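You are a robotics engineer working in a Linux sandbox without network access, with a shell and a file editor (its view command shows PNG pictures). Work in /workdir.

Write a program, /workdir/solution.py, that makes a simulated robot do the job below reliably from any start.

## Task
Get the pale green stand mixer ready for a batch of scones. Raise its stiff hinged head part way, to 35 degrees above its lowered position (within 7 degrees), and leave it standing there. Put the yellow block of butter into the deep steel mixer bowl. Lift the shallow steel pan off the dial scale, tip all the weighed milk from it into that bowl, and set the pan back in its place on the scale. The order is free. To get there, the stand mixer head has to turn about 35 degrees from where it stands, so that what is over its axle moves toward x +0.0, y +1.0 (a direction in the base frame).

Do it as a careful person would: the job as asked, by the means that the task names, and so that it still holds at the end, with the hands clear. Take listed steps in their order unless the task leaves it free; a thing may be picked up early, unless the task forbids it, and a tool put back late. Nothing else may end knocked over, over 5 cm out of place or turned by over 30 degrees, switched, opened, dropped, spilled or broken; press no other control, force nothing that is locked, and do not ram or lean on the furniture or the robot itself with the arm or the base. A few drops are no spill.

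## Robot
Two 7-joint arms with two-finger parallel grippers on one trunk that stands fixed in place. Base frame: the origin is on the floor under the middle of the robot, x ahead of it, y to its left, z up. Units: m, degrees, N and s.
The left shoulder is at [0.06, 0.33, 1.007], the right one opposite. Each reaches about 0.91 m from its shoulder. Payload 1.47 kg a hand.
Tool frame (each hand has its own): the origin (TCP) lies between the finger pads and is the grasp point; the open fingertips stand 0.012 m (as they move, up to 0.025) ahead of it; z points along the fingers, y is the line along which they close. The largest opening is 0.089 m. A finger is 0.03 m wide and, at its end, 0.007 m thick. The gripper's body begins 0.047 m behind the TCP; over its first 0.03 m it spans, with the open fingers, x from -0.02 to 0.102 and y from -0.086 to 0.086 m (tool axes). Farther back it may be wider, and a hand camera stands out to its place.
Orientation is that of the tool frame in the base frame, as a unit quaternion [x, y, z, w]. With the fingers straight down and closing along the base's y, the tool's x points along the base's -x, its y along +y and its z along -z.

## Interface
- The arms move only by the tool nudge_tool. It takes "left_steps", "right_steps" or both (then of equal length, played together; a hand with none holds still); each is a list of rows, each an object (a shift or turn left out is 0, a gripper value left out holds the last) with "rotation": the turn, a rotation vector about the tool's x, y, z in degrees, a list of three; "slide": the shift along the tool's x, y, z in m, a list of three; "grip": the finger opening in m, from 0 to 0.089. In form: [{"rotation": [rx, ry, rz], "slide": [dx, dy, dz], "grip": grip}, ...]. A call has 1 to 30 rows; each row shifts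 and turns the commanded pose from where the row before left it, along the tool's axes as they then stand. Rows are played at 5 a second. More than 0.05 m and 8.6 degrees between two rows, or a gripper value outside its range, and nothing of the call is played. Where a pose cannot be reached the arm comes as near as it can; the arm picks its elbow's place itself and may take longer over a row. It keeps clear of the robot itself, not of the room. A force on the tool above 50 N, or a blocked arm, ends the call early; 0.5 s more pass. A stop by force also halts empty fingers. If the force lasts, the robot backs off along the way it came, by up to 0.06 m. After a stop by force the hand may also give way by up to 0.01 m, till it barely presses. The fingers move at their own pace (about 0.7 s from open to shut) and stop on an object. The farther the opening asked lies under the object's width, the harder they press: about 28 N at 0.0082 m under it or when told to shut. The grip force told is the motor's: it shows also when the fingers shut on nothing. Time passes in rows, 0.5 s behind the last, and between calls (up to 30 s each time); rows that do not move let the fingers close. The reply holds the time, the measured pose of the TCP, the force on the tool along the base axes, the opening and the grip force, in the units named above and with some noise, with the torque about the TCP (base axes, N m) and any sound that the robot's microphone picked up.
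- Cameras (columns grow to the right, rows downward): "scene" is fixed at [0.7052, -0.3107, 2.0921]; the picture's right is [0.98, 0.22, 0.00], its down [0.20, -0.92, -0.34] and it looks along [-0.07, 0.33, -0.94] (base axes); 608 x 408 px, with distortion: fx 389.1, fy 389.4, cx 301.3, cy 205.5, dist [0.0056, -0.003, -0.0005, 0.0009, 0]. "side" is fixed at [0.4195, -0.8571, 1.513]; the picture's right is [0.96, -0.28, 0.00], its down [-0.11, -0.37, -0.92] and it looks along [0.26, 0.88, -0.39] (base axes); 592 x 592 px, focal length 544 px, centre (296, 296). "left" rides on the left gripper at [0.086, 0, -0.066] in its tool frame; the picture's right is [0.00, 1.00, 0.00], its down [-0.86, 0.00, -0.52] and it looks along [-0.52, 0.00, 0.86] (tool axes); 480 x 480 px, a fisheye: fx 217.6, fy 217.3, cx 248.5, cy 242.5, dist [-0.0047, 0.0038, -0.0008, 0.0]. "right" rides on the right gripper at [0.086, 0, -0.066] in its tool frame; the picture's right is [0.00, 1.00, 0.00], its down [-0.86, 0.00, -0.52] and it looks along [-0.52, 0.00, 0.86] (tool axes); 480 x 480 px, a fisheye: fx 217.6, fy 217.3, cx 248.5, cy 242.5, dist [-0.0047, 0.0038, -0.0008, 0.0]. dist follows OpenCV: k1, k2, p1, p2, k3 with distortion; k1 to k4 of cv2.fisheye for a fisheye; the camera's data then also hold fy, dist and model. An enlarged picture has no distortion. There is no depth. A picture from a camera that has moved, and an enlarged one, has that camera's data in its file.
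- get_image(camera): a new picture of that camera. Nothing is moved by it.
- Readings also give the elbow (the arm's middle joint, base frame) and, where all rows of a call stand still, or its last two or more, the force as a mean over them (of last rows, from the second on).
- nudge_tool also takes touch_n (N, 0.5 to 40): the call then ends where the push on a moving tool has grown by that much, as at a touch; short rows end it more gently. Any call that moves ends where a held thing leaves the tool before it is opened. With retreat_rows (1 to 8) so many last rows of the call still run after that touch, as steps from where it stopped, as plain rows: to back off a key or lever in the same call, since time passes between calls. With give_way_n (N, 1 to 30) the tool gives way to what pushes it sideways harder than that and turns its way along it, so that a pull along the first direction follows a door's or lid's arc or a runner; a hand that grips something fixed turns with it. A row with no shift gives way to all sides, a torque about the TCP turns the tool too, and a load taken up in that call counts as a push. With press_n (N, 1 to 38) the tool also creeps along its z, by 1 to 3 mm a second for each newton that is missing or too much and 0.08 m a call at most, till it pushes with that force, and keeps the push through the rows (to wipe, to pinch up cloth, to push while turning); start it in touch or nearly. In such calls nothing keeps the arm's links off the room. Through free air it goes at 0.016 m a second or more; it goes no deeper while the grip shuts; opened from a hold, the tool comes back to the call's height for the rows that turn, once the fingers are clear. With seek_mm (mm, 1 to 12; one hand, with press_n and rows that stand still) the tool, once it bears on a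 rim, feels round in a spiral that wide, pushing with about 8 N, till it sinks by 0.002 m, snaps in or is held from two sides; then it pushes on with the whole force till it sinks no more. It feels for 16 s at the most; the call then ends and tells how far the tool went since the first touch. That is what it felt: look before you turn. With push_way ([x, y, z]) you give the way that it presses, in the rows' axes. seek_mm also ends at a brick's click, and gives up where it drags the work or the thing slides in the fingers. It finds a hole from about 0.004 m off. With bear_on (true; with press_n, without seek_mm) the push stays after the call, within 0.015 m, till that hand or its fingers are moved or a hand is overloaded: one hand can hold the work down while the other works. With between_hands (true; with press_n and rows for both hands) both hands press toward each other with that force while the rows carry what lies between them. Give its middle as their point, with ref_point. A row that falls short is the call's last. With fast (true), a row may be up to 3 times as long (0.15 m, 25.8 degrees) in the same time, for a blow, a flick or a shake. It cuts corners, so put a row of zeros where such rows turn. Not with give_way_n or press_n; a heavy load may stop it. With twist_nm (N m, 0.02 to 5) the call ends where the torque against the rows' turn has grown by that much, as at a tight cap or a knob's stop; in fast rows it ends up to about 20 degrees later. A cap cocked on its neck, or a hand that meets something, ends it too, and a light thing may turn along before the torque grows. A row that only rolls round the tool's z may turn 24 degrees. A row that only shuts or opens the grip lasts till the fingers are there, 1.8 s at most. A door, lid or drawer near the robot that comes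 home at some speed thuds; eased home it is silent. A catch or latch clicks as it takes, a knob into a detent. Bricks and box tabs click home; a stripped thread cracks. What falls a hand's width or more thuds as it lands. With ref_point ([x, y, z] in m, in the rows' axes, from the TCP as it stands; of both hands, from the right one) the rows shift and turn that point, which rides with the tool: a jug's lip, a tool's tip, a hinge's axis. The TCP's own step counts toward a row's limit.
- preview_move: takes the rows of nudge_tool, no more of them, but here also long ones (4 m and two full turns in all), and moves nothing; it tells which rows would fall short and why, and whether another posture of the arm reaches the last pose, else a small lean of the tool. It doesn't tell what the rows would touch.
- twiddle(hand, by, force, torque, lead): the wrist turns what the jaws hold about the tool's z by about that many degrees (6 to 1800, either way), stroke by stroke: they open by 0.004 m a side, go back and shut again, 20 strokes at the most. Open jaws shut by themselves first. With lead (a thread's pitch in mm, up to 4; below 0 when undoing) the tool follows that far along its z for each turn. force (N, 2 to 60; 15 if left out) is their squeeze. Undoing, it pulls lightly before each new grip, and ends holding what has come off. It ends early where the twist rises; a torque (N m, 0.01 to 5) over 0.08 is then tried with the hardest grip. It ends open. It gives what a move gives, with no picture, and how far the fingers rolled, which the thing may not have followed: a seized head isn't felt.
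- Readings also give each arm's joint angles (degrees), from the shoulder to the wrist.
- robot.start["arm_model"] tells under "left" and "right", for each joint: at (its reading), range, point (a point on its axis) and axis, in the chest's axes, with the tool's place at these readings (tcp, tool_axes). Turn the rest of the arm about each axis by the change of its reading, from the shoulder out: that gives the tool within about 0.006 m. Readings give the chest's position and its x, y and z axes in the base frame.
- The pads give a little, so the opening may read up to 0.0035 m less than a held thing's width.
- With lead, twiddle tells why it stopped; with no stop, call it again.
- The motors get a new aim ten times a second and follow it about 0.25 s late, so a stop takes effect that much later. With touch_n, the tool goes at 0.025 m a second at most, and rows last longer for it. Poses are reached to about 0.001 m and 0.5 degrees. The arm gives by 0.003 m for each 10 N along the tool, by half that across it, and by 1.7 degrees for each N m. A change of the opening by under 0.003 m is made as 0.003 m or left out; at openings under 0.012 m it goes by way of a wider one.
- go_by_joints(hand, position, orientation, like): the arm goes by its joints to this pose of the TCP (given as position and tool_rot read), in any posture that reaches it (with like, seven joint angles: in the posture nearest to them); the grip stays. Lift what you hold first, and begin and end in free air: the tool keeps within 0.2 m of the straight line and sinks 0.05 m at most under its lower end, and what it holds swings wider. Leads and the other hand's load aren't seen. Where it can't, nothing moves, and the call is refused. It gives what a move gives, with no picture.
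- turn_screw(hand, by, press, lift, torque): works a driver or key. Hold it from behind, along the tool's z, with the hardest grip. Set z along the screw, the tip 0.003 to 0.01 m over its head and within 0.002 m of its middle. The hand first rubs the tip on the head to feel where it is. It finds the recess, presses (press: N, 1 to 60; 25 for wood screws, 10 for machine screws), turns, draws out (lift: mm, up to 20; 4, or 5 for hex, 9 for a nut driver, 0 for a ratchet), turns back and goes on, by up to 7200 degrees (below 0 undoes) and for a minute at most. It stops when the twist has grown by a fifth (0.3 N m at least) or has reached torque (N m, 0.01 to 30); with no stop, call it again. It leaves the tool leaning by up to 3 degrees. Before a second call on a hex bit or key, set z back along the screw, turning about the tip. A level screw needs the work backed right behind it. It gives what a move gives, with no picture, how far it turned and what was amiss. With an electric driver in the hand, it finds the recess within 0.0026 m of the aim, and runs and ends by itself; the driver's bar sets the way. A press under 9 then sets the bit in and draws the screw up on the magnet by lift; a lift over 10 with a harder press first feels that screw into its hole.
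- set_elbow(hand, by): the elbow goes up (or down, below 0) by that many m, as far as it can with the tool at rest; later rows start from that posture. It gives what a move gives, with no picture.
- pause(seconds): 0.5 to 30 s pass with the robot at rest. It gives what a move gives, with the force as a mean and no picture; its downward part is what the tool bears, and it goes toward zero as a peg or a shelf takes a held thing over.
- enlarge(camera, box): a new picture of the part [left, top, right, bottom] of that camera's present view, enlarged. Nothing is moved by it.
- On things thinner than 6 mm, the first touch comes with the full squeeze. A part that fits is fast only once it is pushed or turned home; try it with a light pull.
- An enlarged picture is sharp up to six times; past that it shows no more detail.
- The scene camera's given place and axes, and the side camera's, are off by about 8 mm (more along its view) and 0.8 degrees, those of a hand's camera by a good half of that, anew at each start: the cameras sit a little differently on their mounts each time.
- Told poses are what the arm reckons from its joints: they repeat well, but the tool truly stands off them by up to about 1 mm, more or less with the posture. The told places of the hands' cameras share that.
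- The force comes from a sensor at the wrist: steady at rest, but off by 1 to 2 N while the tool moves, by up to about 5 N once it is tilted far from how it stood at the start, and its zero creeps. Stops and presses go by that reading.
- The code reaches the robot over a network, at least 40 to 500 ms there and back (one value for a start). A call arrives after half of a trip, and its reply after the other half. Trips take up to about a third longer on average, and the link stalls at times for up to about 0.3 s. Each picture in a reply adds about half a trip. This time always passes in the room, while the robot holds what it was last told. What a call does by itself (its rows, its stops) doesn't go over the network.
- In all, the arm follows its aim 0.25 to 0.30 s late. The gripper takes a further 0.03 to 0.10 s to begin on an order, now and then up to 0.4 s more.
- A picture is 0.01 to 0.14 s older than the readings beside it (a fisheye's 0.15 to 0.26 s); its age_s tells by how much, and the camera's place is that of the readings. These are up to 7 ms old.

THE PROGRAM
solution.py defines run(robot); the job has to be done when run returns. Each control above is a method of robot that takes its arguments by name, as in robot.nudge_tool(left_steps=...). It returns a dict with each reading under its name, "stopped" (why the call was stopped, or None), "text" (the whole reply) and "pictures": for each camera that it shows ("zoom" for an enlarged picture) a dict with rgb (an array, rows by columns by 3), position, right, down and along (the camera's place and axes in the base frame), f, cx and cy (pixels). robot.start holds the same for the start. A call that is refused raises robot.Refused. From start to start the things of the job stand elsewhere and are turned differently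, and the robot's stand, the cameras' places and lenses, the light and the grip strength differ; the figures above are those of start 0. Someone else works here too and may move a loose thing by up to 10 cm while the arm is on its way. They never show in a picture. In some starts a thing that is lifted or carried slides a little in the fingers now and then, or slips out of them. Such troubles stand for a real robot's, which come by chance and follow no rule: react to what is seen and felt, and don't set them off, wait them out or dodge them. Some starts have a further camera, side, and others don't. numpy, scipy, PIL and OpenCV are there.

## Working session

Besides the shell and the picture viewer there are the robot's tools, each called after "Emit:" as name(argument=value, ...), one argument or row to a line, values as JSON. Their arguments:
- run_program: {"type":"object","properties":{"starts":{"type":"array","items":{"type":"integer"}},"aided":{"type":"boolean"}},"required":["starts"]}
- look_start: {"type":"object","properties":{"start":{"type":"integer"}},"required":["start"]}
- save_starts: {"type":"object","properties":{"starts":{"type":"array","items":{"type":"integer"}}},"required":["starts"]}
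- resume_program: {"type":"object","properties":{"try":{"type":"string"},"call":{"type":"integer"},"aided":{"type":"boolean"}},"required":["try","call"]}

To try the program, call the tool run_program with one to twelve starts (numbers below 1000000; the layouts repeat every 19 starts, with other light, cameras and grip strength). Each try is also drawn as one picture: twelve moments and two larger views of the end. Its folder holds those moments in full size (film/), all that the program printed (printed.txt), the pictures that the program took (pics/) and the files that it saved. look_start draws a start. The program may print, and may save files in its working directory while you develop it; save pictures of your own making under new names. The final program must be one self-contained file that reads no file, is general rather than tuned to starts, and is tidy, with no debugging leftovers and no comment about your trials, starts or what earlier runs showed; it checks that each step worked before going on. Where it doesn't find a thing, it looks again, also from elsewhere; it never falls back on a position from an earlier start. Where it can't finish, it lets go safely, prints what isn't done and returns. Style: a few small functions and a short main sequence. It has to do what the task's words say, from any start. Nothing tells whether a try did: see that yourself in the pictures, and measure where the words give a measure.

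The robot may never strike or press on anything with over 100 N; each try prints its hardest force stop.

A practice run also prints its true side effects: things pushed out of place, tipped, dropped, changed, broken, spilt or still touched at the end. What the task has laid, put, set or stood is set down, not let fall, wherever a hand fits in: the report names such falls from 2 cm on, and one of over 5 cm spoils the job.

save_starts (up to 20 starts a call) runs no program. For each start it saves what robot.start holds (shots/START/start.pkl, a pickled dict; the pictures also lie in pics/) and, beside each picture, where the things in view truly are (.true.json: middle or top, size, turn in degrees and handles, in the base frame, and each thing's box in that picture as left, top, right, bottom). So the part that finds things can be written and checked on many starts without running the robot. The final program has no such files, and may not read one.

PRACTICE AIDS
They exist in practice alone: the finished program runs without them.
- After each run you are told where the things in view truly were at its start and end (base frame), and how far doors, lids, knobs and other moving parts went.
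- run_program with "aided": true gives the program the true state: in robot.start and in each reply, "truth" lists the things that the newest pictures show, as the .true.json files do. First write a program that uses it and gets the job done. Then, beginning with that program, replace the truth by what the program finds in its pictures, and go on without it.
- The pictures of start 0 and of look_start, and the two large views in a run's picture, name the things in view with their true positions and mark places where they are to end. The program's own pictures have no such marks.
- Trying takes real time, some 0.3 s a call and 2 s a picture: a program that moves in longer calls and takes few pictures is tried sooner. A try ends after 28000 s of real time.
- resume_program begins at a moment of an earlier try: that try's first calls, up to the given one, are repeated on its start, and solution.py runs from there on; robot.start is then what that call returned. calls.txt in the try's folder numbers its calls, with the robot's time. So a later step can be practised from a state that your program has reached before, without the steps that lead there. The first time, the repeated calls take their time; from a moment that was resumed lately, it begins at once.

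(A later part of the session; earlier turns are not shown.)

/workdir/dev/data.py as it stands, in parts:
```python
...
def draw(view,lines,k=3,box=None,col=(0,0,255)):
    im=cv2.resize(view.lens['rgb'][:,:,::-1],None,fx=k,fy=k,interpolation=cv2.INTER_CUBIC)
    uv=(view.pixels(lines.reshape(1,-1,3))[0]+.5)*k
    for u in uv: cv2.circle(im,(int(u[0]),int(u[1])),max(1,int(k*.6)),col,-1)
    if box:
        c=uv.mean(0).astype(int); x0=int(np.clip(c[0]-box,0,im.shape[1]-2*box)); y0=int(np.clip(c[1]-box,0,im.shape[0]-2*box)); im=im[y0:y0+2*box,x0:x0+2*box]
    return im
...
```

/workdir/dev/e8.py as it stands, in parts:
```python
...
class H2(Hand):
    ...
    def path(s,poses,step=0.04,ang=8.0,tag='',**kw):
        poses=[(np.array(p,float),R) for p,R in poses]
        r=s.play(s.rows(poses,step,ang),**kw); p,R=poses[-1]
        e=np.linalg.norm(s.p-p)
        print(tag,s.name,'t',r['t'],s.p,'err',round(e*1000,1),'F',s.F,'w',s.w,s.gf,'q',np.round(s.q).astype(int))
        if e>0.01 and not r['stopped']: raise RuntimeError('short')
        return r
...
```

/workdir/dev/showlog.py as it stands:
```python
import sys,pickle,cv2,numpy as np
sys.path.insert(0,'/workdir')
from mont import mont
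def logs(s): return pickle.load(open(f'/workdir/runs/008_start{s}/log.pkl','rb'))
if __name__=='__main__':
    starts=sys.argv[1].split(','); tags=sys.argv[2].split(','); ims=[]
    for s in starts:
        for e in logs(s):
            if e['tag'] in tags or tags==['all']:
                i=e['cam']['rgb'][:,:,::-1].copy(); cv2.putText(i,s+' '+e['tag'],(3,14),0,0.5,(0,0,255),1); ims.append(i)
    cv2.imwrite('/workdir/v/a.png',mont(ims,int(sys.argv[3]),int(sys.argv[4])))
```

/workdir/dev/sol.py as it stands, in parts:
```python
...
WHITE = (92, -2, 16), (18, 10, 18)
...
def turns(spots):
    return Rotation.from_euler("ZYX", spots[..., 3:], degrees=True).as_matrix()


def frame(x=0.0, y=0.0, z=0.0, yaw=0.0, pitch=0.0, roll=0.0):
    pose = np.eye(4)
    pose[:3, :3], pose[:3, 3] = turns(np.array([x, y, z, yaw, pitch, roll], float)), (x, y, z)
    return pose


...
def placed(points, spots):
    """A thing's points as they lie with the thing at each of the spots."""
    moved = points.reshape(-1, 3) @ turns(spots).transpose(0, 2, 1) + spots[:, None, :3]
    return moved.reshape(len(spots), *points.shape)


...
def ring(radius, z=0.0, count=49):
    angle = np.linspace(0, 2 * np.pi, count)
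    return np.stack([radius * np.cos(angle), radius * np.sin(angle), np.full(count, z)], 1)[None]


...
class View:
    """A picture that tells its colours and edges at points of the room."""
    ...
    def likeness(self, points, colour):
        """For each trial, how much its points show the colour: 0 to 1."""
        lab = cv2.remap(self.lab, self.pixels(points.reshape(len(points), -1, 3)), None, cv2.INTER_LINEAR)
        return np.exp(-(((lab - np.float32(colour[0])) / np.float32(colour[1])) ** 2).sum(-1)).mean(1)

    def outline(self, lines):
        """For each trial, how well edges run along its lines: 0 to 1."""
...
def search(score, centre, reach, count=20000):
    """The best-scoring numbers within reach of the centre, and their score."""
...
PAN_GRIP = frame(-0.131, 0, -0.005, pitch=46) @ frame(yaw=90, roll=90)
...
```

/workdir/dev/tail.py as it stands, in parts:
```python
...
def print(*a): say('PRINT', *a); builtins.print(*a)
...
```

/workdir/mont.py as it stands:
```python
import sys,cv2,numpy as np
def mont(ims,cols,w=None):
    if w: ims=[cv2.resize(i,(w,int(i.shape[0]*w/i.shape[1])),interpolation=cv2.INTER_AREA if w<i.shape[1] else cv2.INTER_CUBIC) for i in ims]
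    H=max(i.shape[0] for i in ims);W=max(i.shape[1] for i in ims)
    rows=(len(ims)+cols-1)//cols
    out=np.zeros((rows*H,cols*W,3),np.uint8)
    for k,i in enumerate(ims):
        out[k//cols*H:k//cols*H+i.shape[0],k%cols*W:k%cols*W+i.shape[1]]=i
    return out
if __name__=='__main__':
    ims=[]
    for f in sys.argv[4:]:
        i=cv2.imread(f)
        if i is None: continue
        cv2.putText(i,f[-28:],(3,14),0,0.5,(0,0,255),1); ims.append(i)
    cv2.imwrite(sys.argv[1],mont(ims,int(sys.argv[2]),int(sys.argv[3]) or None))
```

```bash
cd /workdir && for s in 0 1 14; do echo "== $s"; grep -E "PRINT|\*\*|SEE|FIT grip|SHORT|TROUBLE|Traceback|sound|stopp" runs/012_start$s/out.txt | sed -e 's/\[ *[-0-9. ]*\] err/err/' | cut -c1-170; done
```

```text
== 0
   0.0 SEE locate<raise_head mixer head err [  1.  -24.9  -1.    0.2] score 0.80
  14.1 SEE find<home_in<raise_head handle err [ 3.9  7.4 -2.9  0.2] score 0.63
  17.7 SEE find<home_in<raise_head handle err [ 0.7  0.9 -0.8  0.2] score 0.58
  36.4 SEE head angle 35.0 true 35.1
  48.6 SEE locate<put_butter bowl err [  2.3 -18.2   0.    0. ] score 0.68
  48.6 SEE locate<put_butter butter err [  2.  -18.1   0.    0.3] score 0.82
  48.6 SEE locate<put_butter pan err [  3.9 -12.2   0.    0. ] score 0.66
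  65.5 SEE find<home_in<take_butter<put_butter butter err [ 0.6  0.2  0.  -0.1] score 0.77
  68.8 SEE find<home_in<take_butter<put_butter butter err [0.1 0.7 0.  0.1] score 0.82
  76.9 SEE find<home_in<take_butter<put_butter butter err [ 0.1  1.   0.  -0.2] score 0.73
  80.4 SEE find<home_in<take_butter<put_butter butter err [ 0.3  1.4  0.  -0.1] score 0.61
  97.1 SEE find<home_in<lay_in_bowl<put_butter bowl err [-1.8 -1.5  0.   0. ] score 0.53
 100.3 SEE find<home_in<lay_in_bowl<put_butter bowl err [-1.1 -1.1  0.   0. ] score 0.51
 104.8 SEE find<home_in<lay_in_bowl<put_butter bowl err [-1.5 -0.5  0.   0. ] score 0.59
 112.0    set_down<lay_in_bowl<put_butter 7  at [0.5265, 0.0136, 0.9513] F [-0.1, 0.1, -2.0] w 0.0524 5.6 q [46, 22, -12, 90, 5, 68, -3] stopped in row 7 (right hand): th
 117.8 SEE find<put_butter butter err [-0.8  0.2 -0.7 -0.3] score 0.79
 123.1 SEE locate<find_place pan err [  3.9 -12.3   0.    0. ] score 0.65
 130.2 SEE find<home_in<find_place pan err [-4.9  0.8  4.8  0. ] score 0.60
 133.3 SEE find<home_in<find_place pan err [-5.3  1.5  4.6  0. ] score 0.60
 133.3 SEE locate<pour_milk bowl err [-0.6 -8.7  0.   0. ] score 0.54
 138.3 SEE find<home_in<take_pan<pour_milk pan err [-5.   1.5  4.4  0. ] score 0.60
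 144.4 SEE find<home_in<take_pan<pour_milk pan err [-1.6  0.5  2.2  0. ] score 0.56
 148.9 SEE find<home_in<take_pan<pour_milk pan err [-1.1  0.7  1.1  0. ] score 0.53
 160.9 FIT grip_on_pan [ 5.734  0.    -4.983 -2.057 -4.1    1.276] score 0.53 3
 167.5 SEE find<home_in<tip_pan<pour_milk bowl err [-2.   2.4  0.   0. ] score 0.48
 168.9 FIT grip_on_pan [ 1.778  0.    -0.327 -1.282 -3.168  1.515] score 0.58 1
 173.0 SEE find<tip_pan<pour_milk bowl err [-130.6 -116.7    0.     0. ] score 0.23
 181.0 FIT grip_on_pan [ 3.216  0.    -1.123 -1.028 -4.535  0.989] score 0.51 68
 189.7 FIT grip_on_pan [ 2.298  0.    -1.118 -1.361 -3.724  1.232] score 0.50 1
 196.6 FIT grip_on_pan [11.089  0.    -5.62  -0.373 -4.592  0.708] score 0.51 1
 200.9 FIT grip_on_pan [ 5.759  0.    -4.83  -1.728 -4.539  1.379] score 0.47 1
 204.2 FIT grip_on_pan [10.752  0.    -5.513 -0.481 -4.65   0.62 ] score 0.46 1
 210.5    leave_pan<return_pan 2  at [0.7432, -0.1048, 1.1674] F [1.2, -0.1, -0.1] w 0.0065 27.7 q [32, 23, -22, 71, 23, 49, -114] stopped in row 2 (right hand): the forc
 218.9 SEE find<return_pan pan err [-4.4  1.2  4.3  0. ] score 0.47
== 1
   0.0 SEE locate<raise_head mixer head err [-0.1  0.9 -1.  -0.3] score 0.73
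  14.5 SEE find<home_in<raise_head handle err [ 3.1  5.3 -4.1 -0.3] score 0.62
  33.9 SEE head angle 34.5 true 34.7
  46.5 SEE locate<put_butter bowl err [ 2.6 -6.   0.   0. ] score 0.64
  46.5 SEE locate<put_butter butter err [ -0.7 -11.4   0.   -2.6] score 0.66
  46.5 SEE locate<put_butter pan err [ 2.4 -8.4  0.   0. ] score 0.67
  64.1 SEE find<home_in<take_butter<put_butter butter err [0.1 1.  0.  0.2] score 0.76
  72.4 SEE find<home_in<take_butter<put_butter butter err [ 0.2 -0.2  0.  -0.7] score 0.66
  76.3 SEE find<home_in<take_butter<put_butter butter err [ 0.3 -0.9  0.  -1.1] score 0.59
  86.2    rise<take_butter<put_butter 14  at [0.7029, -0.3911, 1.0457] F [0.1, 0.5, -0.5] w 0.0503 0.1 q [7, 36, -22, 57, 13, 86, -32] stopped in row 8 (right hand): the 
  86.2 TROUBLE rise<take_butter<put_butter stopped in row 8 (right hand): the held thing left the tool; the commanded pose is now the measured one
  94.6 SEE locate<put_butter bowl err [ 2.5 -5.9  0.   0. ] score 0.64
  94.6 SEE locate<put_butter butter err [ -1.1 -11.1   0.   -2.8] score 0.62
  94.6 SEE locate<put_butter pan err [ 2.5 -8.4  0.   0. ] score 0.67
 105.6 SEE find<home_in<take_butter<put_butter butter err [ 0.2  1.1  0.  -1. ] score 0.51
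 113.8 SEE find<home_in<take_butter<put_butter butter err [-0.1 -0.1  0.  -0.7] score 0.72
 117.5 SEE find<home_in<take_butter<put_butter butter err [-0.2 -0.3  0.  -1. ] score 0.63
 135.0 SEE find<home_in<lay_in_bowl<put_butter bowl err [-1.1 -0.1  0.   0. ] score 0.52
 138.6   ** butter in hand [ 0.016 -0.001  0.008] -> [ 0.016 -0.     0.015] yaw -152.0 tilt 3 tcp [ 0.501 -0.099  1.095]
 139.7 SEE find<home_in<lay_in_bowl<put_butter bowl err [-0.7 -0.7  0.   0. ] score 0.60
 146.6    set_down<lay_in_bowl<put_butter 7  at [0.5027, -0.0988, 0.9577] F [-0.2, 0.2, -1.8] w 0.0524 5.0 q [36, 6, -9, 111, 1, 63, -1] stopped in row 7 (right hand): th
 152.7 SEE find<put_butter butter err [ 0.1  2.  -0.7 -1. ] score 0.70
 157.1 SEE locate<find_place pan err [ 2.4 -8.5  0.   0. ] score 0.67
 164.1 SEE find<home_in<find_place pan err [-5.5 -2.3  2.9  0. ] score 0.55
 164.1 SEE locate<pour_milk bowl err [ 1.9 -6.6  0.   0. ] score 0.58
 169.4 SEE find<home_in<take_pan<pour_milk pan err [-5.6 -2.1  2.4  0. ] score 0.57
 175.7 SEE find<home_in<take_pan<pour_milk pan err [-0.  -0.9  0.7  0. ] score 0.42
 180.4 SEE find<home_in<take_pan<pour_milk pan err [ 0.1 -2.3  1.   0. ] score 0.39
 191.1 FIT grip_on_pan [ 8.682  0.    -3.826  1.114 -1.914  0.024] score 0.46 1
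 197.3   ** scale pan in hand [0.001 0.085 0.101] -> [-0.     0.093  0.101] yaw -179.0 tilt 5 tcp [ 0.393 -0.272  1.234]
 198.4 SEE find<home_in<tip_pan<pour_milk bowl err [-3.4  0.6  0.   0. ] score 0.53
 199.8 FIT grip_on_pan [ 6.198  0.    -5.781  0.804 -6.196  2.9  ] score 0.56 5
 204.1 SEE find<tip_pan<pour_milk bowl err [-142.2 -134.2    0.     0. ] score 0.21
 211.2   ** scale pan in hand [0.    0.093 0.101] -> [0.003 0.096 0.099] yaw 175.0 tilt 65 tcp [ 0.402 -0.162  1.268]
 212.2 FIT grip_on_pan [ 7.918  0.    -5.986  1.589 -6.772  5.098] score 0.61 65
 221.1 FIT grip_on_pan [ 5.201  0.    -5.569 -1.053 -6.039  5.757] score 0.55 1
 228.5 FIT grip_on_pan [ 5.224  0.    -5.941 -1.308 -6.112  5.725] score 0.54 0
 233.1 FIT grip_on_pan [ 5.15   0.    -5.816 -1.177 -6.099  5.752] score 0.53 0
 236.6 FIT grip_on_pan [ 5.171  0.    -6.    -0.756 -5.996  5.797] score 0.56 1
 242.8    leave_pan<return_pan 2  at [0.7442, -0.1487, 1.1705] F [0.1, 0.6, 0.1] w 0.0044 26.4 q [29, 21, -19, 74, 14, 48, -112] stopped in row 2 (right hand): the force 
 250.5 SEE find<return_pan pan err [-5.4 -2.3  3.8  0. ] score 0.55
== 14
   0.0 SEE locate<raise_head mixer head err [-11.1  -3.7  -1.    0.2] score 0.64
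  14.6 SEE find<home_in<raise_head handle err [ 0.7  0.5 -0.7  0.2] score 0.55
  34.7 SEE head angle 35.0 true 34.8
  47.4 SEE locate<put_butter bowl err [3.5 9.1 0.  0. ] score 0.62
  47.4 SEE locate<put_butter butter err [ 3.4 11.3  0.   0.1] score 0.60
  47.4 SEE locate<put_butter pan err [-2.6 16.2  0.   0. ] score 0.52
  63.4 SEE find<home_in<take_butter<put_butter butter err [-3.7 -0.2  0.  -0.2] score 0.81
  71.7 SEE find<home_in<take_butter<put_butter butter err [-1.6  0.4  0.  -1. ] score 0.74
  75.7 SEE find<home_in<take_butter<put_butter butter err [ 0.   3.3  0.  -2.1] score 0.54
  91.0   ** butter in hand [ 0.016 -0.     0.008] -> [ 0.016 -0.     0.015] yaw -147.0 tilt 4 tcp [ 0.466 -0.067  1.16 ]
  92.1 SEE find<home_in<lay_in_bowl<put_butter bowl err [-2.6 -0.1  0.   0. ] score 0.56
  97.0 SEE find<home_in<lay_in_bowl<put_butter bowl err [-2.6 -0.4  0.   0. ] score 0.49
 103.9    set_down<lay_in_bowl<put_butter 7  at [0.461, -0.0762, 0.9592] F [-0.4, -0.4, -1.8] w 0.0525 5.5 q [34, 2, -2, 116, 0, 62, 0] stopped in row 7 (right hand): the
 110.0 SEE find<put_butter butter err [-2.3  1.   1.5  1. ] score 0.73
 114.5 SEE locate<find_place pan err [-2.8 16.   0.   0. ] score 0.52
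 121.8 SEE find<home_in<find_place pan err [-2.4 -3.5 -3.5  0. ] score 0.61
 125.4 SEE find<home_in<find_place pan err [-2.8 -3.3 -3.1  0. ] score 0.56
 125.4 SEE locate<pour_milk bowl err [3.2 8.9 0.  0. ] score 0.62
 130.9 SEE find<home_in<take_pan<pour_milk pan err [-3.  -2.8 -2.6  0. ] score 0.59
 137.5 SEE find<home_in<take_pan<pour_milk pan err [ 1.8 -1.3 -4.2  0. ] score 0.57
 142.2 SEE find<home_in<take_pan<pour_milk pan err [ 3.1  0.4 -4.1  0. ] score 0.52
 151.6   ** scale pan in hand [-0.003  0.085  0.098] -> [-0.006  0.082  0.101] yaw 176.0 tilt 4 tcp [ 0.761 -0.106  1.198]
 153.9 FIT grip_on_pan [12.899  0.    -5.582 -3.611  0.748  2.978] score 0.51 4
 161.7 SEE find<home_in<tip_pan<pour_milk bowl err [-3.9 -3.   0.   0. ] score 0.51
 163.3 FIT grip_on_pan [ 8.217  0.    -1.84  -1.985  1.427  3.258] score 0.50 1
 167.7 SEE find<tip_pan<pour_milk bowl err [ -87.7 -131.6    0.     0. ] score 0.27
 174.9   ** scale pan in hand [-0.007  0.081  0.101] -> [-0.002  0.086  0.1  ] yaw 178.0 tilt 65 tcp [ 0.358 -0.145  1.268]
 176.1 FIT grip_on_pan [ 2.661  0.    -2.474 -0.118 -1.12   4.558] score 0.52 65
 185.0 FIT grip_on_pan [ 8.359  0.    -4.721 -2.093 -1.251  4.483] score 0.51 0
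 192.9 FIT grip_on_pan [ 6.267  0.    -2.988 -0.999 -0.942  4.324] score 0.45 1
 197.5 FIT grip_on_pan [ 5.776  0.    -2.206 -0.99  -0.67   4.317] score 0.48 1
 201.1 FIT grip_on_pan [ 6.631  0.    -3.346 -0.983 -0.91   4.264] score 0.51 1
 207.3    leave_pan<return_pan 2  at [0.7503, -0.1116, 1.1641] F [0.0, 0.9, -0.6] w 0.0053 27.2 q [26, 21, -14, 77, 20, 41, -118] stopped in row 2 (right hand): the force
 215.8 SEE find<return_pan pan err [-0.3 -4.  -4.   0. ] score 0.55
```

View /workdir/runs/012_start0/film.png

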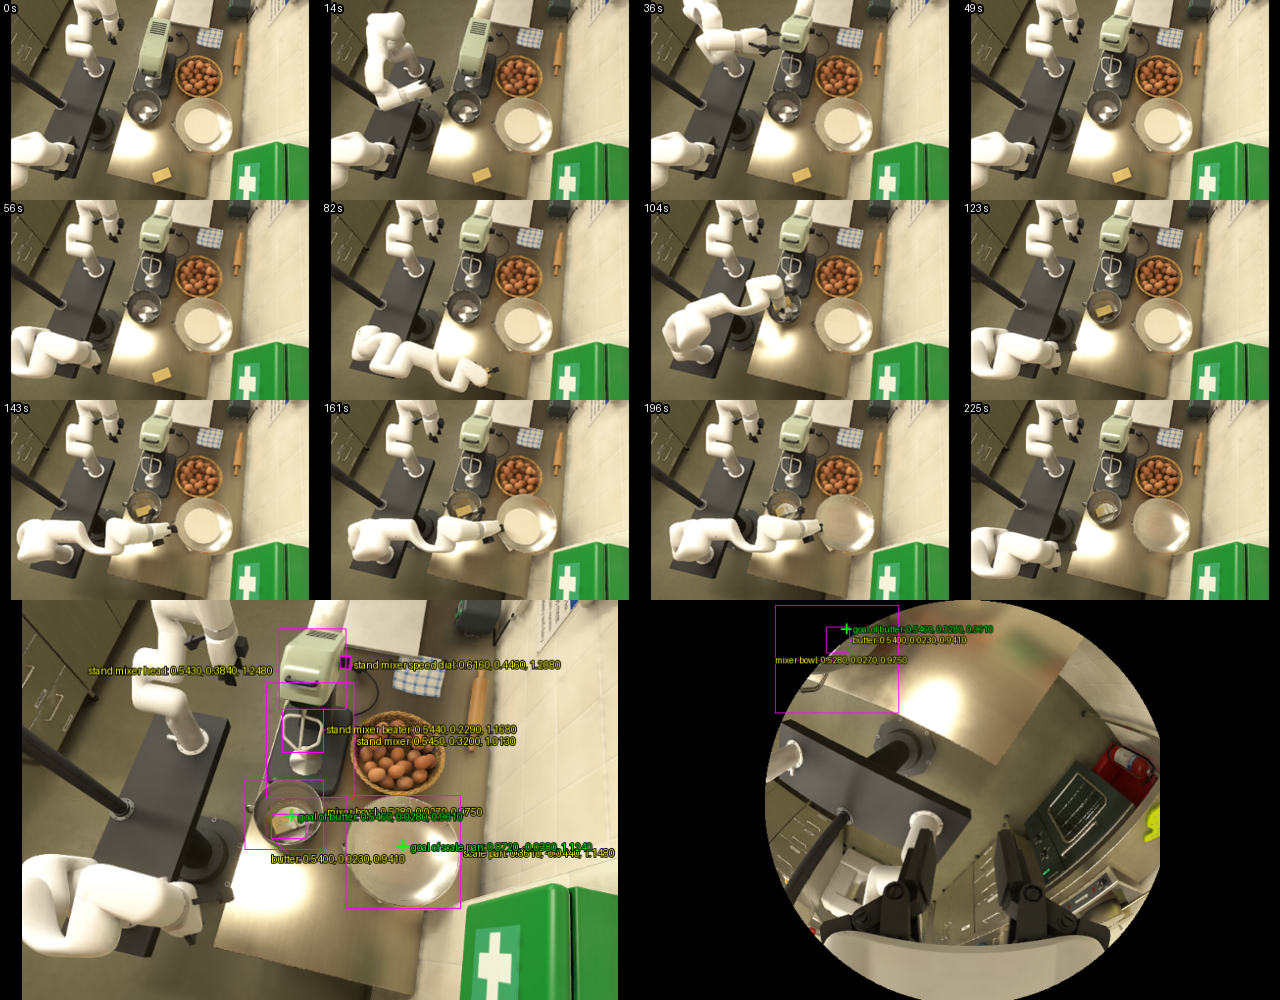

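```bash
cd /workdir && grep -E "take_butter" runs/012_start1/out.txt | cut -c1-200 | sed -n 8,22p; cat > dev/show.py <<'EOF'
import sys,pickle,cv2,numpy as np,glob
sys.path.insert(0,'/workdir')
from mont import mont
def load(run): return pickle.load(open(f'/workdir/runs/{run}/log.pkl','rb'))
if __name__=='__main__':
    ims=[]
    for run in sys.argv[1].split(','):
        for i,e in enumerate(load(run)):
            if any((k.isdigit() and int(k)==i) or (not k.isdigit() and k in e['tag']) for k in sys.argv[2].split(',')):
                im=e['cam']['rgb'][:,:,::-1].copy(); cv2.putText(im,f"{run[4:]} {i} {e['t']:.0f} {e['tag']}",(3,14),0,0.5,(0,0,255),1); ims.append(im)
    cv2.imwrite('/workdir/v/a.png',mont(ims,int(sys.argv[3]),int(sys.argv[4])))
EOF
python3 dev/show.py 012_start0 pour_milk,return_pan 4 480
```

```text
  78.3    take_butter<put_butter 3 0.0634 at [0.7029, -0.3901, 0.9261] F [-0.2, 0.1, -0.2] w 0.0627 0.0 q [9, 40, -23, 70, 15, 73, -33]   
  79.5    take_butter<put_butter 3 0.0603 at [0.7029, -0.3901, 0.9261] F [-0.2, 0.2, -0.2] w 0.06 0.0 q [9, 40, -23, 70, 15, 73, -33]   
  80.8    take_butter<put_butter 3 0.0572 at [0.7029, -0.3901, 0.9261] F [-0.1, 0.1, -0.1] w 0.0568 0.1 q [9, 40, -23, 70, 15, 73, -33]   
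  82.1    take_butter<put_butter 3 0.054099999999999995 at [0.703, -0.3902, 0.9263] F [0.0, -0.2, 0.1] w 0.0544 1.1 q [9, 40, -23, 70, 15, 73, -33]   
  84.1    take_butter<put_butter 3 0.051 at [0.7028, -0.3903, 0.9265] F [-0.1, 0.2, -0.1] w 0.0524 4.7 q [9, 40, -23, 70, 14, 73, -33]   
  86.2    rise<take_butter<put_butter 14  at [0.7029, -0.3911, 1.0457] F [0.1, 0.5, -0.5] w 0.0503 0.1 q [7, 36, -22, 57, 13, 86, -32] stopped in row 8 (right hand): the held thing left the tool; the 
  86.2 TROUBLE rise<take_butter<put_butter stopped in row 8 (right hand): the held thing left the tool; the commanded pose is now the measured one
  99.6    take_butter<put_butter 3 0.089 at [0.4198, -0.3005, 1.2] F [-0.3, 0.2, -0.3] w 0.0887 0.1 q [21, -17, -12, 95, -4, 102, -21]   
 104.5    home_in<take_butter<put_butter 21  at [0.702, -0.3979, 1.1176] F [0.0, 0.2, -0.1] w 0.0887 0.0 q [8, 31, -24, 55, 13, 85, -30]   
 105.6 SEE find<home_in<take_butter<put_butter butter [ 0.716 -0.383  0.918 20.039  0.     0.   ] err [ 0.2  1.1  0.  -1. ] score 0.51
 112.7    home_in<take_butter<put_butter 4  at [0.7029, -0.3881, 0.9657] F [0.0, 0.4, -0.1] w 0.0887 0.1 q [8, 38, -21, 66, 13, 78, -32]   
 113.8 SEE find<home_in<take_butter<put_butter butter [ 0.716 -0.384  0.918 20.277  0.     0.   ] err [-0.1 -0.1  0.  -0.7] score 0.72
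 116.4    home_in<take_butter<put_butter 1  at [0.7012, -0.3891, 0.926] F [-0.3, 0.2, 0.1] w 0.0887 0.1 q [8, 39, -20, 71, 13, 73, -32]   
 117.5 SEE find<home_in<take_butter<put_butter butter [ 0.716 -0.384  0.918 20.013  0.     0.   ] err [-0.2 -0.3  0.  -1. ] score 0.63
 119.3    take_butter<put_butter 3 0.0634 at [0.7013, -0.3894, 0.9261] F [-0.3, 0.1, 0.0] w 0.0627 0.0 q [8, 39, -20, 71, 13, 73, -32]   
```

View /workdir/v/a.png

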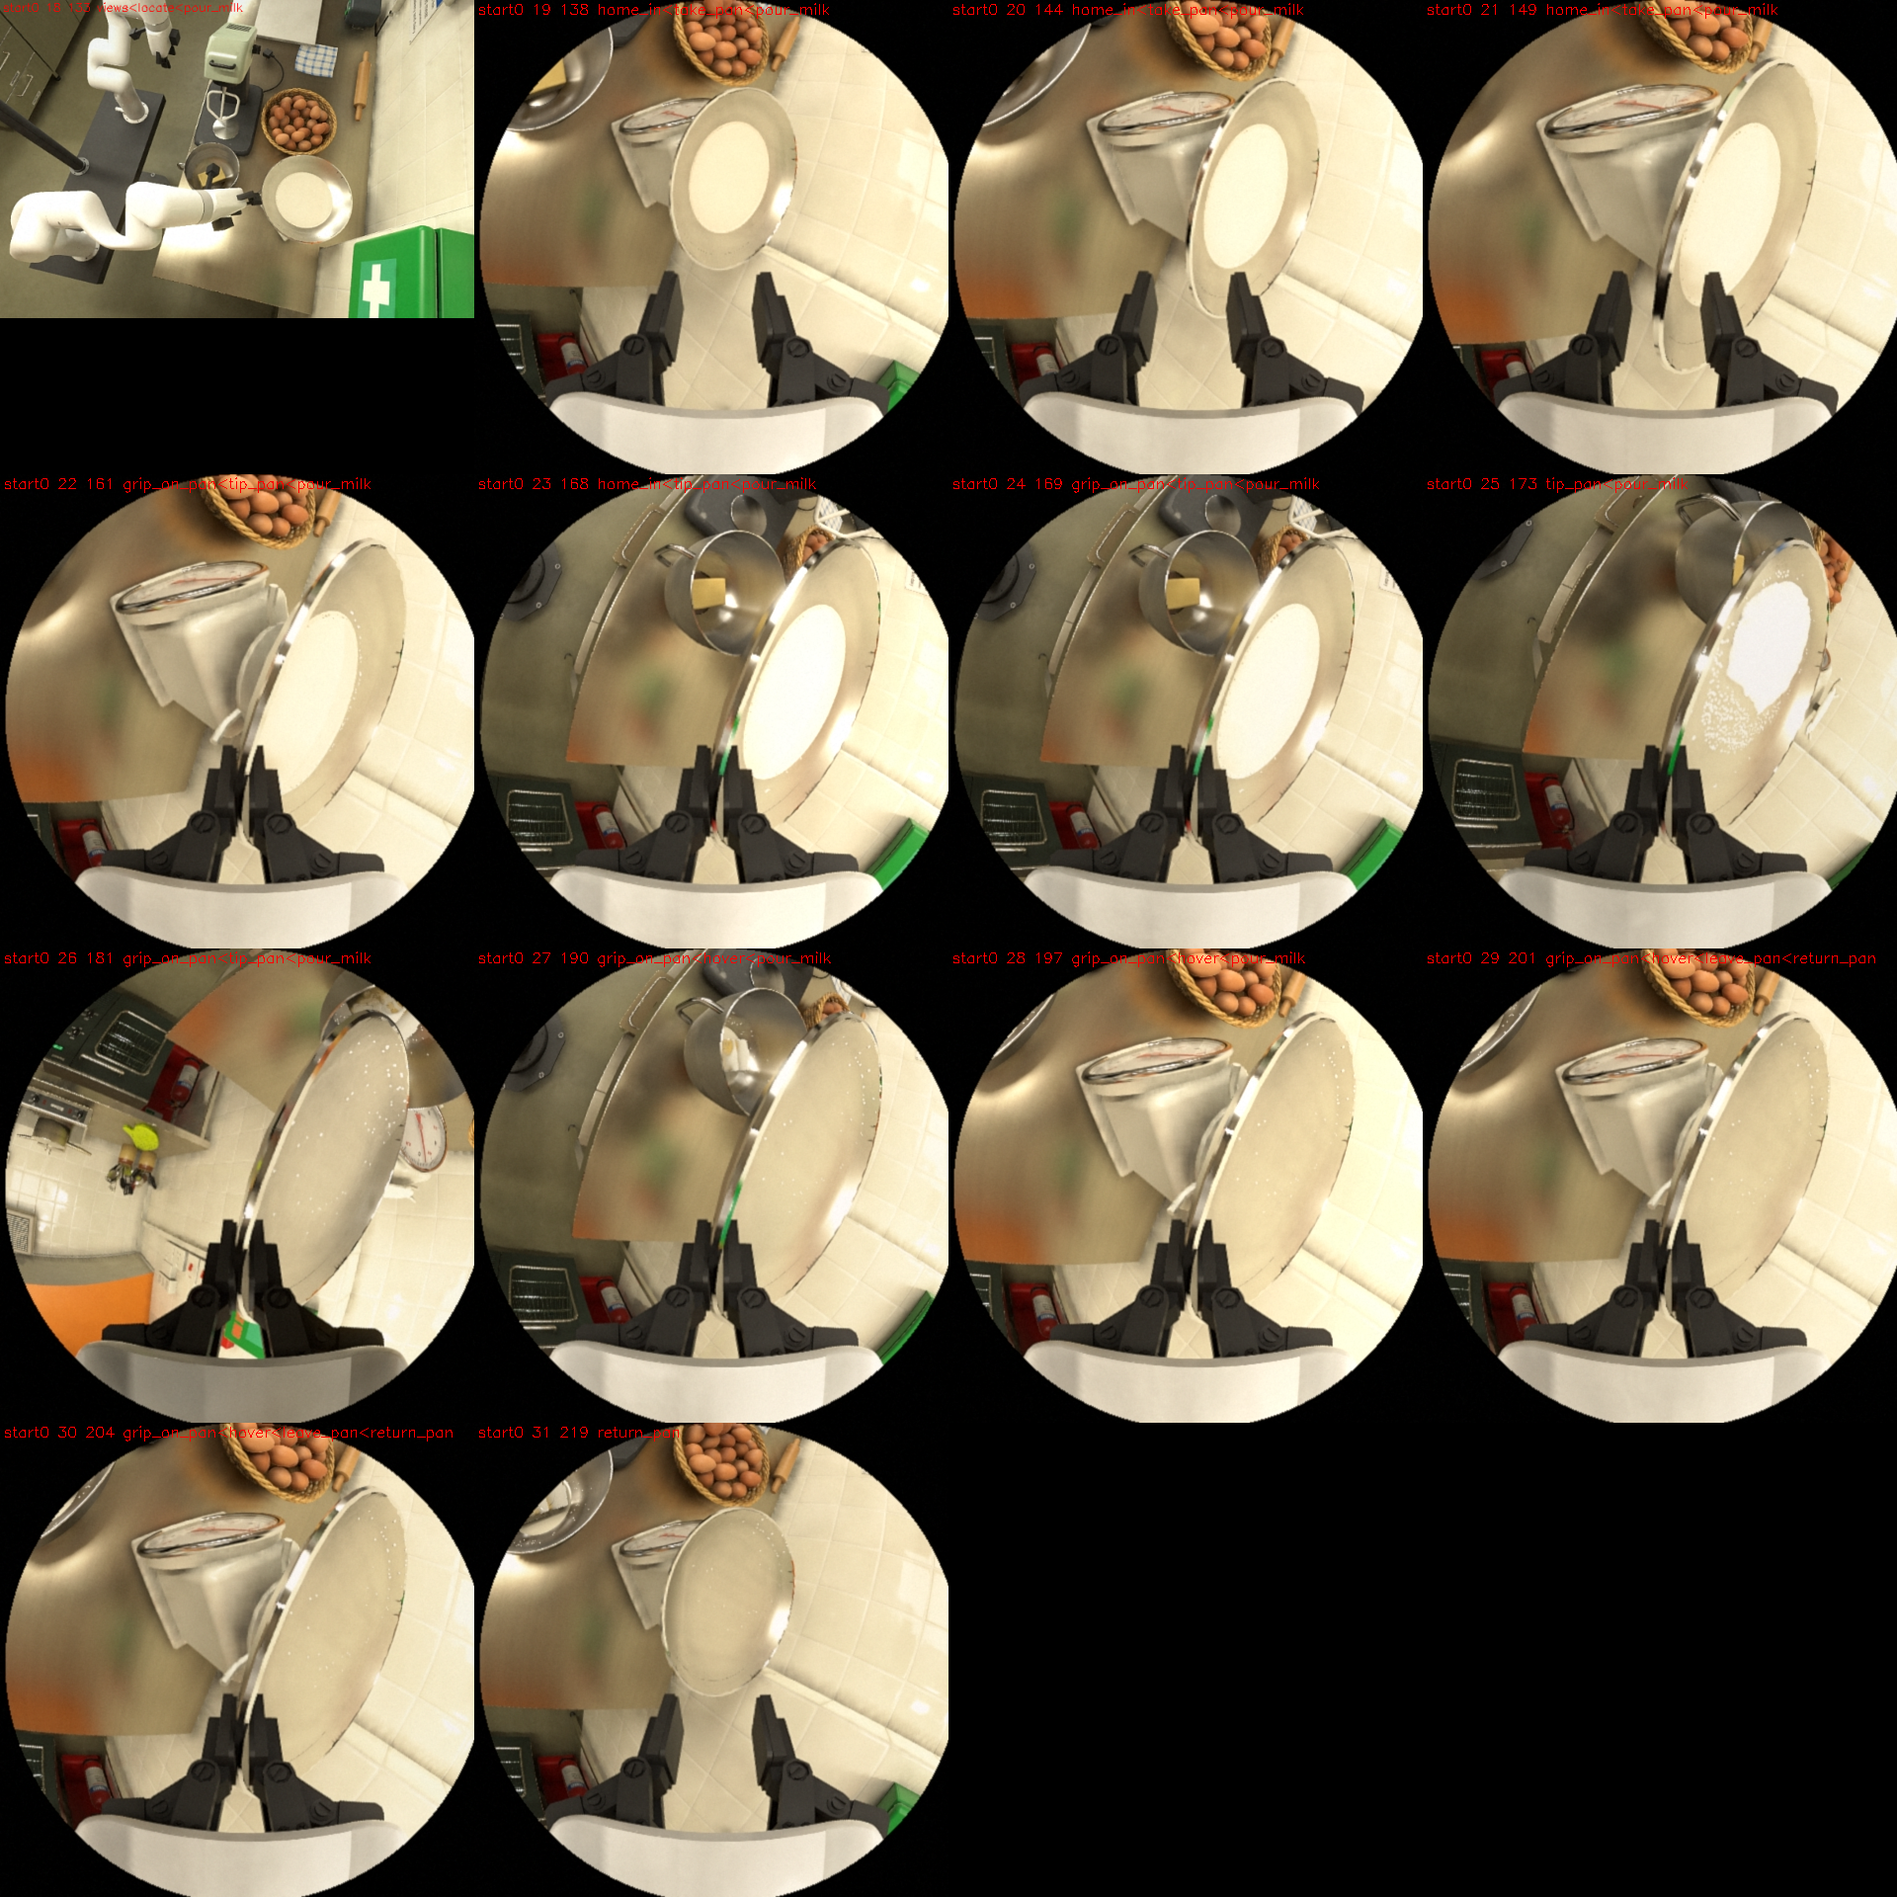

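```bash
cd /workdir && cat >> dev/data.py <<'EOF'
import re
def run_views(run):
    """entries of a dev run with calibrated views"""
    L=pickle.load(open(f'/workdir/runs/{run}/log.pkl','rb'))
    cal={}
    for e in L:
        c=e['cam']
        if c.get('model')=='fisheye':
            e['side']='left' if np.linalg.norm(np.array(c['position'])-e['r']['left_position'])<np.linalg.norm(np.array(c['position'])-e['r']['right_position']) else 'right'
            for n,x,sc in e.get('fits',[]):
                if n is None and len(x)==3: cal[e['side']]=x
            e['pose']=frame(*e['r'][e['side']+'_position']); e['pose'][:3,:3]=Rotation.from_quat(e['r'][e['side']+'_tool_rot']).as_matrix()
            e['err']=cal.get(e['side'],np.zeros(3))
        else: e['side']='scene'; e['err']=np.zeros(3)
    return L
EOF
cat > dev/t14.py <<'EOF'
from data import *
ims=[]
for run in ('012_start0','012_start14'):
  L=run_views(run)
  P=[e for e in L if 'take_pan' in e['tag']]
  for e in (P[0],P[2]):
    v=View(e['cam'],e['err']); c=np.array(e['truth']['scale pan']['centre'])+[0,0,.021]
    ims.append(draw(v,placed(ring(.1375),np.r_[c,0,0,0][None]),5,480))
cv2.imwrite('/workdir/v/a.png',mont(ims,2,900))
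EOF
cd dev && python3 t14.py
```

```text
(no output)
```

View /workdir/v/a.png

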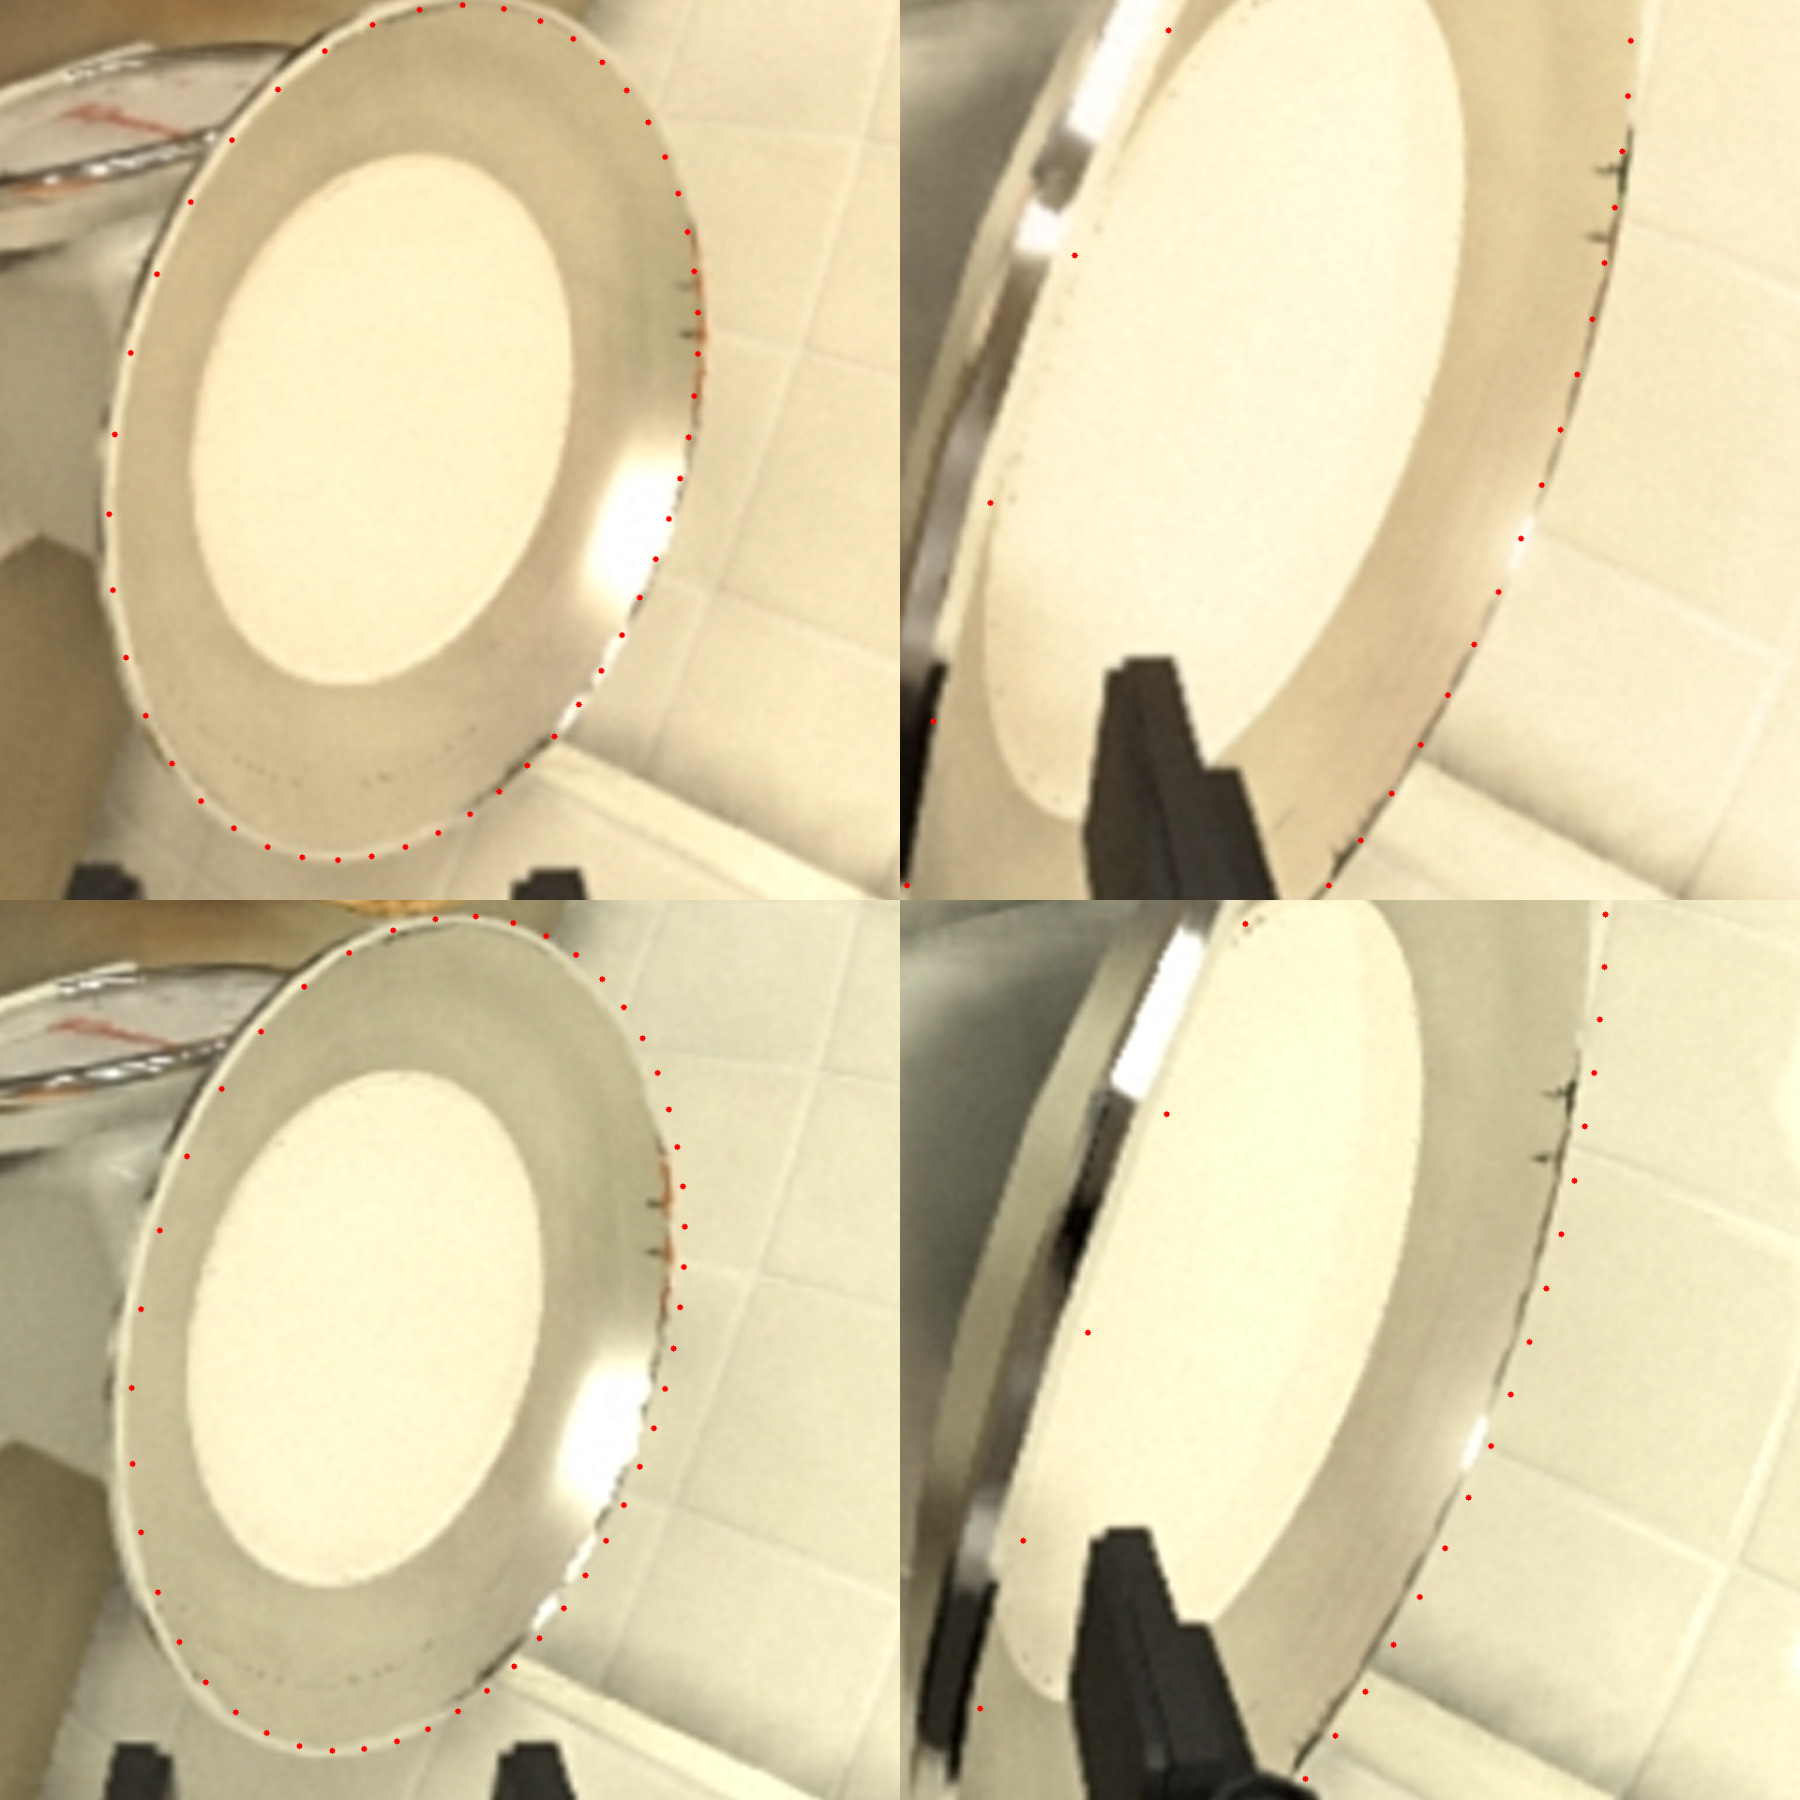

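```bash
cd /workdir && cat > dev/t15.py <<'EOF'
from data import *
from multiprocessing import Pool
cv2.setNumThreads(1)
D=[]
for run in ('012_start0','012_start1','012_start14'):
    L=run_views(run)
    z=[e for e in L if 'take_pan' in e['tag']][-1]
    D.append((run,z,[e for e in L if 'grip_on_pan' in e['tag'] and e['truth']['scale pan']['tilt']<20]))
def model(p):
    r0,z0,r1,z1,w,wf=p
    def f(view,spots):
        floor = placed(ring(0.06, -0.03, 13), spots)
        top=view.outline(placed(ring(r0,z0), spots))
        a=np.radians(np.linspace(90,185,19)); near=np.stack([np.cos(a),np.sin(a),0*a],1)[None]
        band=(view.outline(placed(near*r1+[0,0,z1],spots))+view.outline(placed(near*r0+[0,0,z0],spots)))/2
        return 0.75*((1-w)*top+w*band)+wf*view.likeness(floor, WHITE)
    return f
def test(p):
    f=model(p); out=[]; S=[]
    for run,z,H in D:
        c=np.array(z['truth']['scale pan']['centre'])+[0,0,.021]; yaw=z['fits'][-1][1][3]
        v=View(z['cam'],z['err']); x,sc=search(lambda s:f(v,s),np.r_[c,yaw,0,0],(.03,.03,.01,0,0,0),5000); b=(x[:3]-c)*1000; row=[]
        for e in H:
            O=e['pose']@np.linalg.inv(PAN_GRIP); v=View(e['cam'],e['err'],O); pinch=PAN_GRIP[:3,3]
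            mid=lambda s: np.c_[s[:, :3] + pinch - turns(s) @ pinch, s[:, 3:]]
            s,sc=search(lambda s:f(v,mid(s)),0,(0.015, 0, 0.008, 18, 12, 18),30000)
            P=O@frame(*mid(s[None])[0]); row.append((P@[0,0,-.021,1])[:3]*1000-np.array(e['truth']['scale pan']['centre'])*1000-b); S.append(sc)
        out.append((b,np.array(row)))
    A=np.concatenate([o[1] for o in out])
    return p,np.mean(S),A.mean(0),A.std(0),abs(A).max(0),[o[0] for o in out]
if __name__=='__main__':
    P=[(.1375,0,.1375,0,0,.25)]+[(r,z,r,z-d,w,wf) for r in (.1385,.14) for z in (0,) for d in (.003,.0045,.006) for w in (.3,) for wf in (.25,0)]
    for r in Pool(os.cpu_count()).map(test,P): print(r[0],'%.3f'%r[1],*r[2:5],*r[5])
EOF
cd dev && nproc && time python3 t15.py
```

```text
2
(0.1375, 0, 0.1375, 0, 0, 0.25) 0.513 [ 2.8  3.  -0.6] [2.9 3.  1.2] [8.7 8.4 2.9] [-1.   0.6  1. ] [ 0.1 -2.3  0.9] [ 3.2  0.4 -4.2]
(0.1385, 0, 0.1385, -0.003, 0.3, 0.25) 0.517 [ 3.4  3.1 -1. ] [3.7 3.6 1.8] [8.7 8.  3.4] [0.3 0.7 1. ] [ 0.6 -1.6  1.7] [ 4.7  1.  -4.7]
(0.1385, 0, 0.1385, -0.003, 0.3, 0) 0.347 [ 3.1  2.9 -0.8] [3.7 3.7 1.7] [8.8 8.2 3.4] [0.3 0.7 1.1] [ 0.9 -1.6  1.5] [ 4.8  1.  -4.8]
(0.1385, 0, 0.1385, -0.0045, 0.3, 0.25) 0.517 [ 4.2  3.1 -1.1] [3.3 3.3 1.2] [10.   7.9  3.1] [0.5 0.8 0.4] [ 0.4 -1.6  1.5] [ 4.8  1.2 -4.6]
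(0.1385, 0, 0.1385, -0.0045, 0.3, 0) 0.347 [ 3.7  3.  -1. ] [3.1 3.3 1.3] [9.4 7.9 2.9] [0.5 0.7 0.4] [ 0.3 -1.6  1.4] [ 4.8  1.2 -4.7]
(0.1385, 0, 0.1385, -0.006, 0.3, 0.25) 0.515 [ 4.2  3.4 -1.2] [3.1 3.2 1.3] [10.   8.   3.3] [0.2 0.5 0.8] [ 0.6 -1.5  1.5] [ 4.9  1.2 -4.2]
(0.1385, 0, 0.1385, -0.006, 0.3, 0) 0.344 [ 4.1  3.4 -1.1] [3.  3.1 1.2] [9.8 8.  3.2] [0.2 0.5 0.8] [ 0.6 -1.5  1.5] [ 5.   1.1 -4.4]
(0.14, 0, 0.14, -0.003, 0.3, 0.25) 0.517 [ 3.1  2.6 -0.7] [3.5 3.2 1.6] [8.9 7.6 3.2] [2.4 0.8 0.6] [ 2.9 -1.8  1.2] [ 6.9  1.2 -5.2]
(0.14, 0, 0.14, -0.003, 0.3, 0) 0.347 [ 2.8  2.5 -0.5] [3.4 3.3 1.6] [8.9 8.5 3.3] [2.4 0.8 0.7] [ 3.  -1.7  1. ] [ 7.   1.2 -5.3]
(0.14, 0, 0.14, -0.0045, 0.3, 0.25) 0.515 [ 2.6  2.1 -0.6] [3.6 3.7 1.6] [8.5 7.7 3. ] [2.5 0.8 0.1] [ 2.4 -1.6  1.1] [ 7.1  1.5 -5.1]
(0.14, 0, 0.14, -0.0045, 0.3, 0) 0.344 [ 2.   1.7 -0.3] [3.2 3.3 1.4] [8.3 7.7 2.9] [ 2.6  0.8 -0. ] [ 2.4 -1.6  1. ] [ 7.1  1.4 -5.2]
(0.14, 0, 0.14, -0.006, 0.3, 0.25) 0.513 [ 3.9  3.2 -1.1] [2.7 2.8 1.3] [8.5 7.9 3.2] [2.4 0.6 0.4] [ 2.7 -1.6  1.1] [ 7.   1.4 -4.7]
(0.14, 0, 0.14, -0.006, 0.3, 0) 0.343 [ 3.7  3.3 -0.9] [2.5 2.8 1.3] [8.2 8.1 3.1] [2.4 0.6 0.4] [ 2.6 -1.6  1.1] [ 7.3  1.3 -4.9]
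real	0m54.818s
user	1m33.868s
sys	0m7.234s
```

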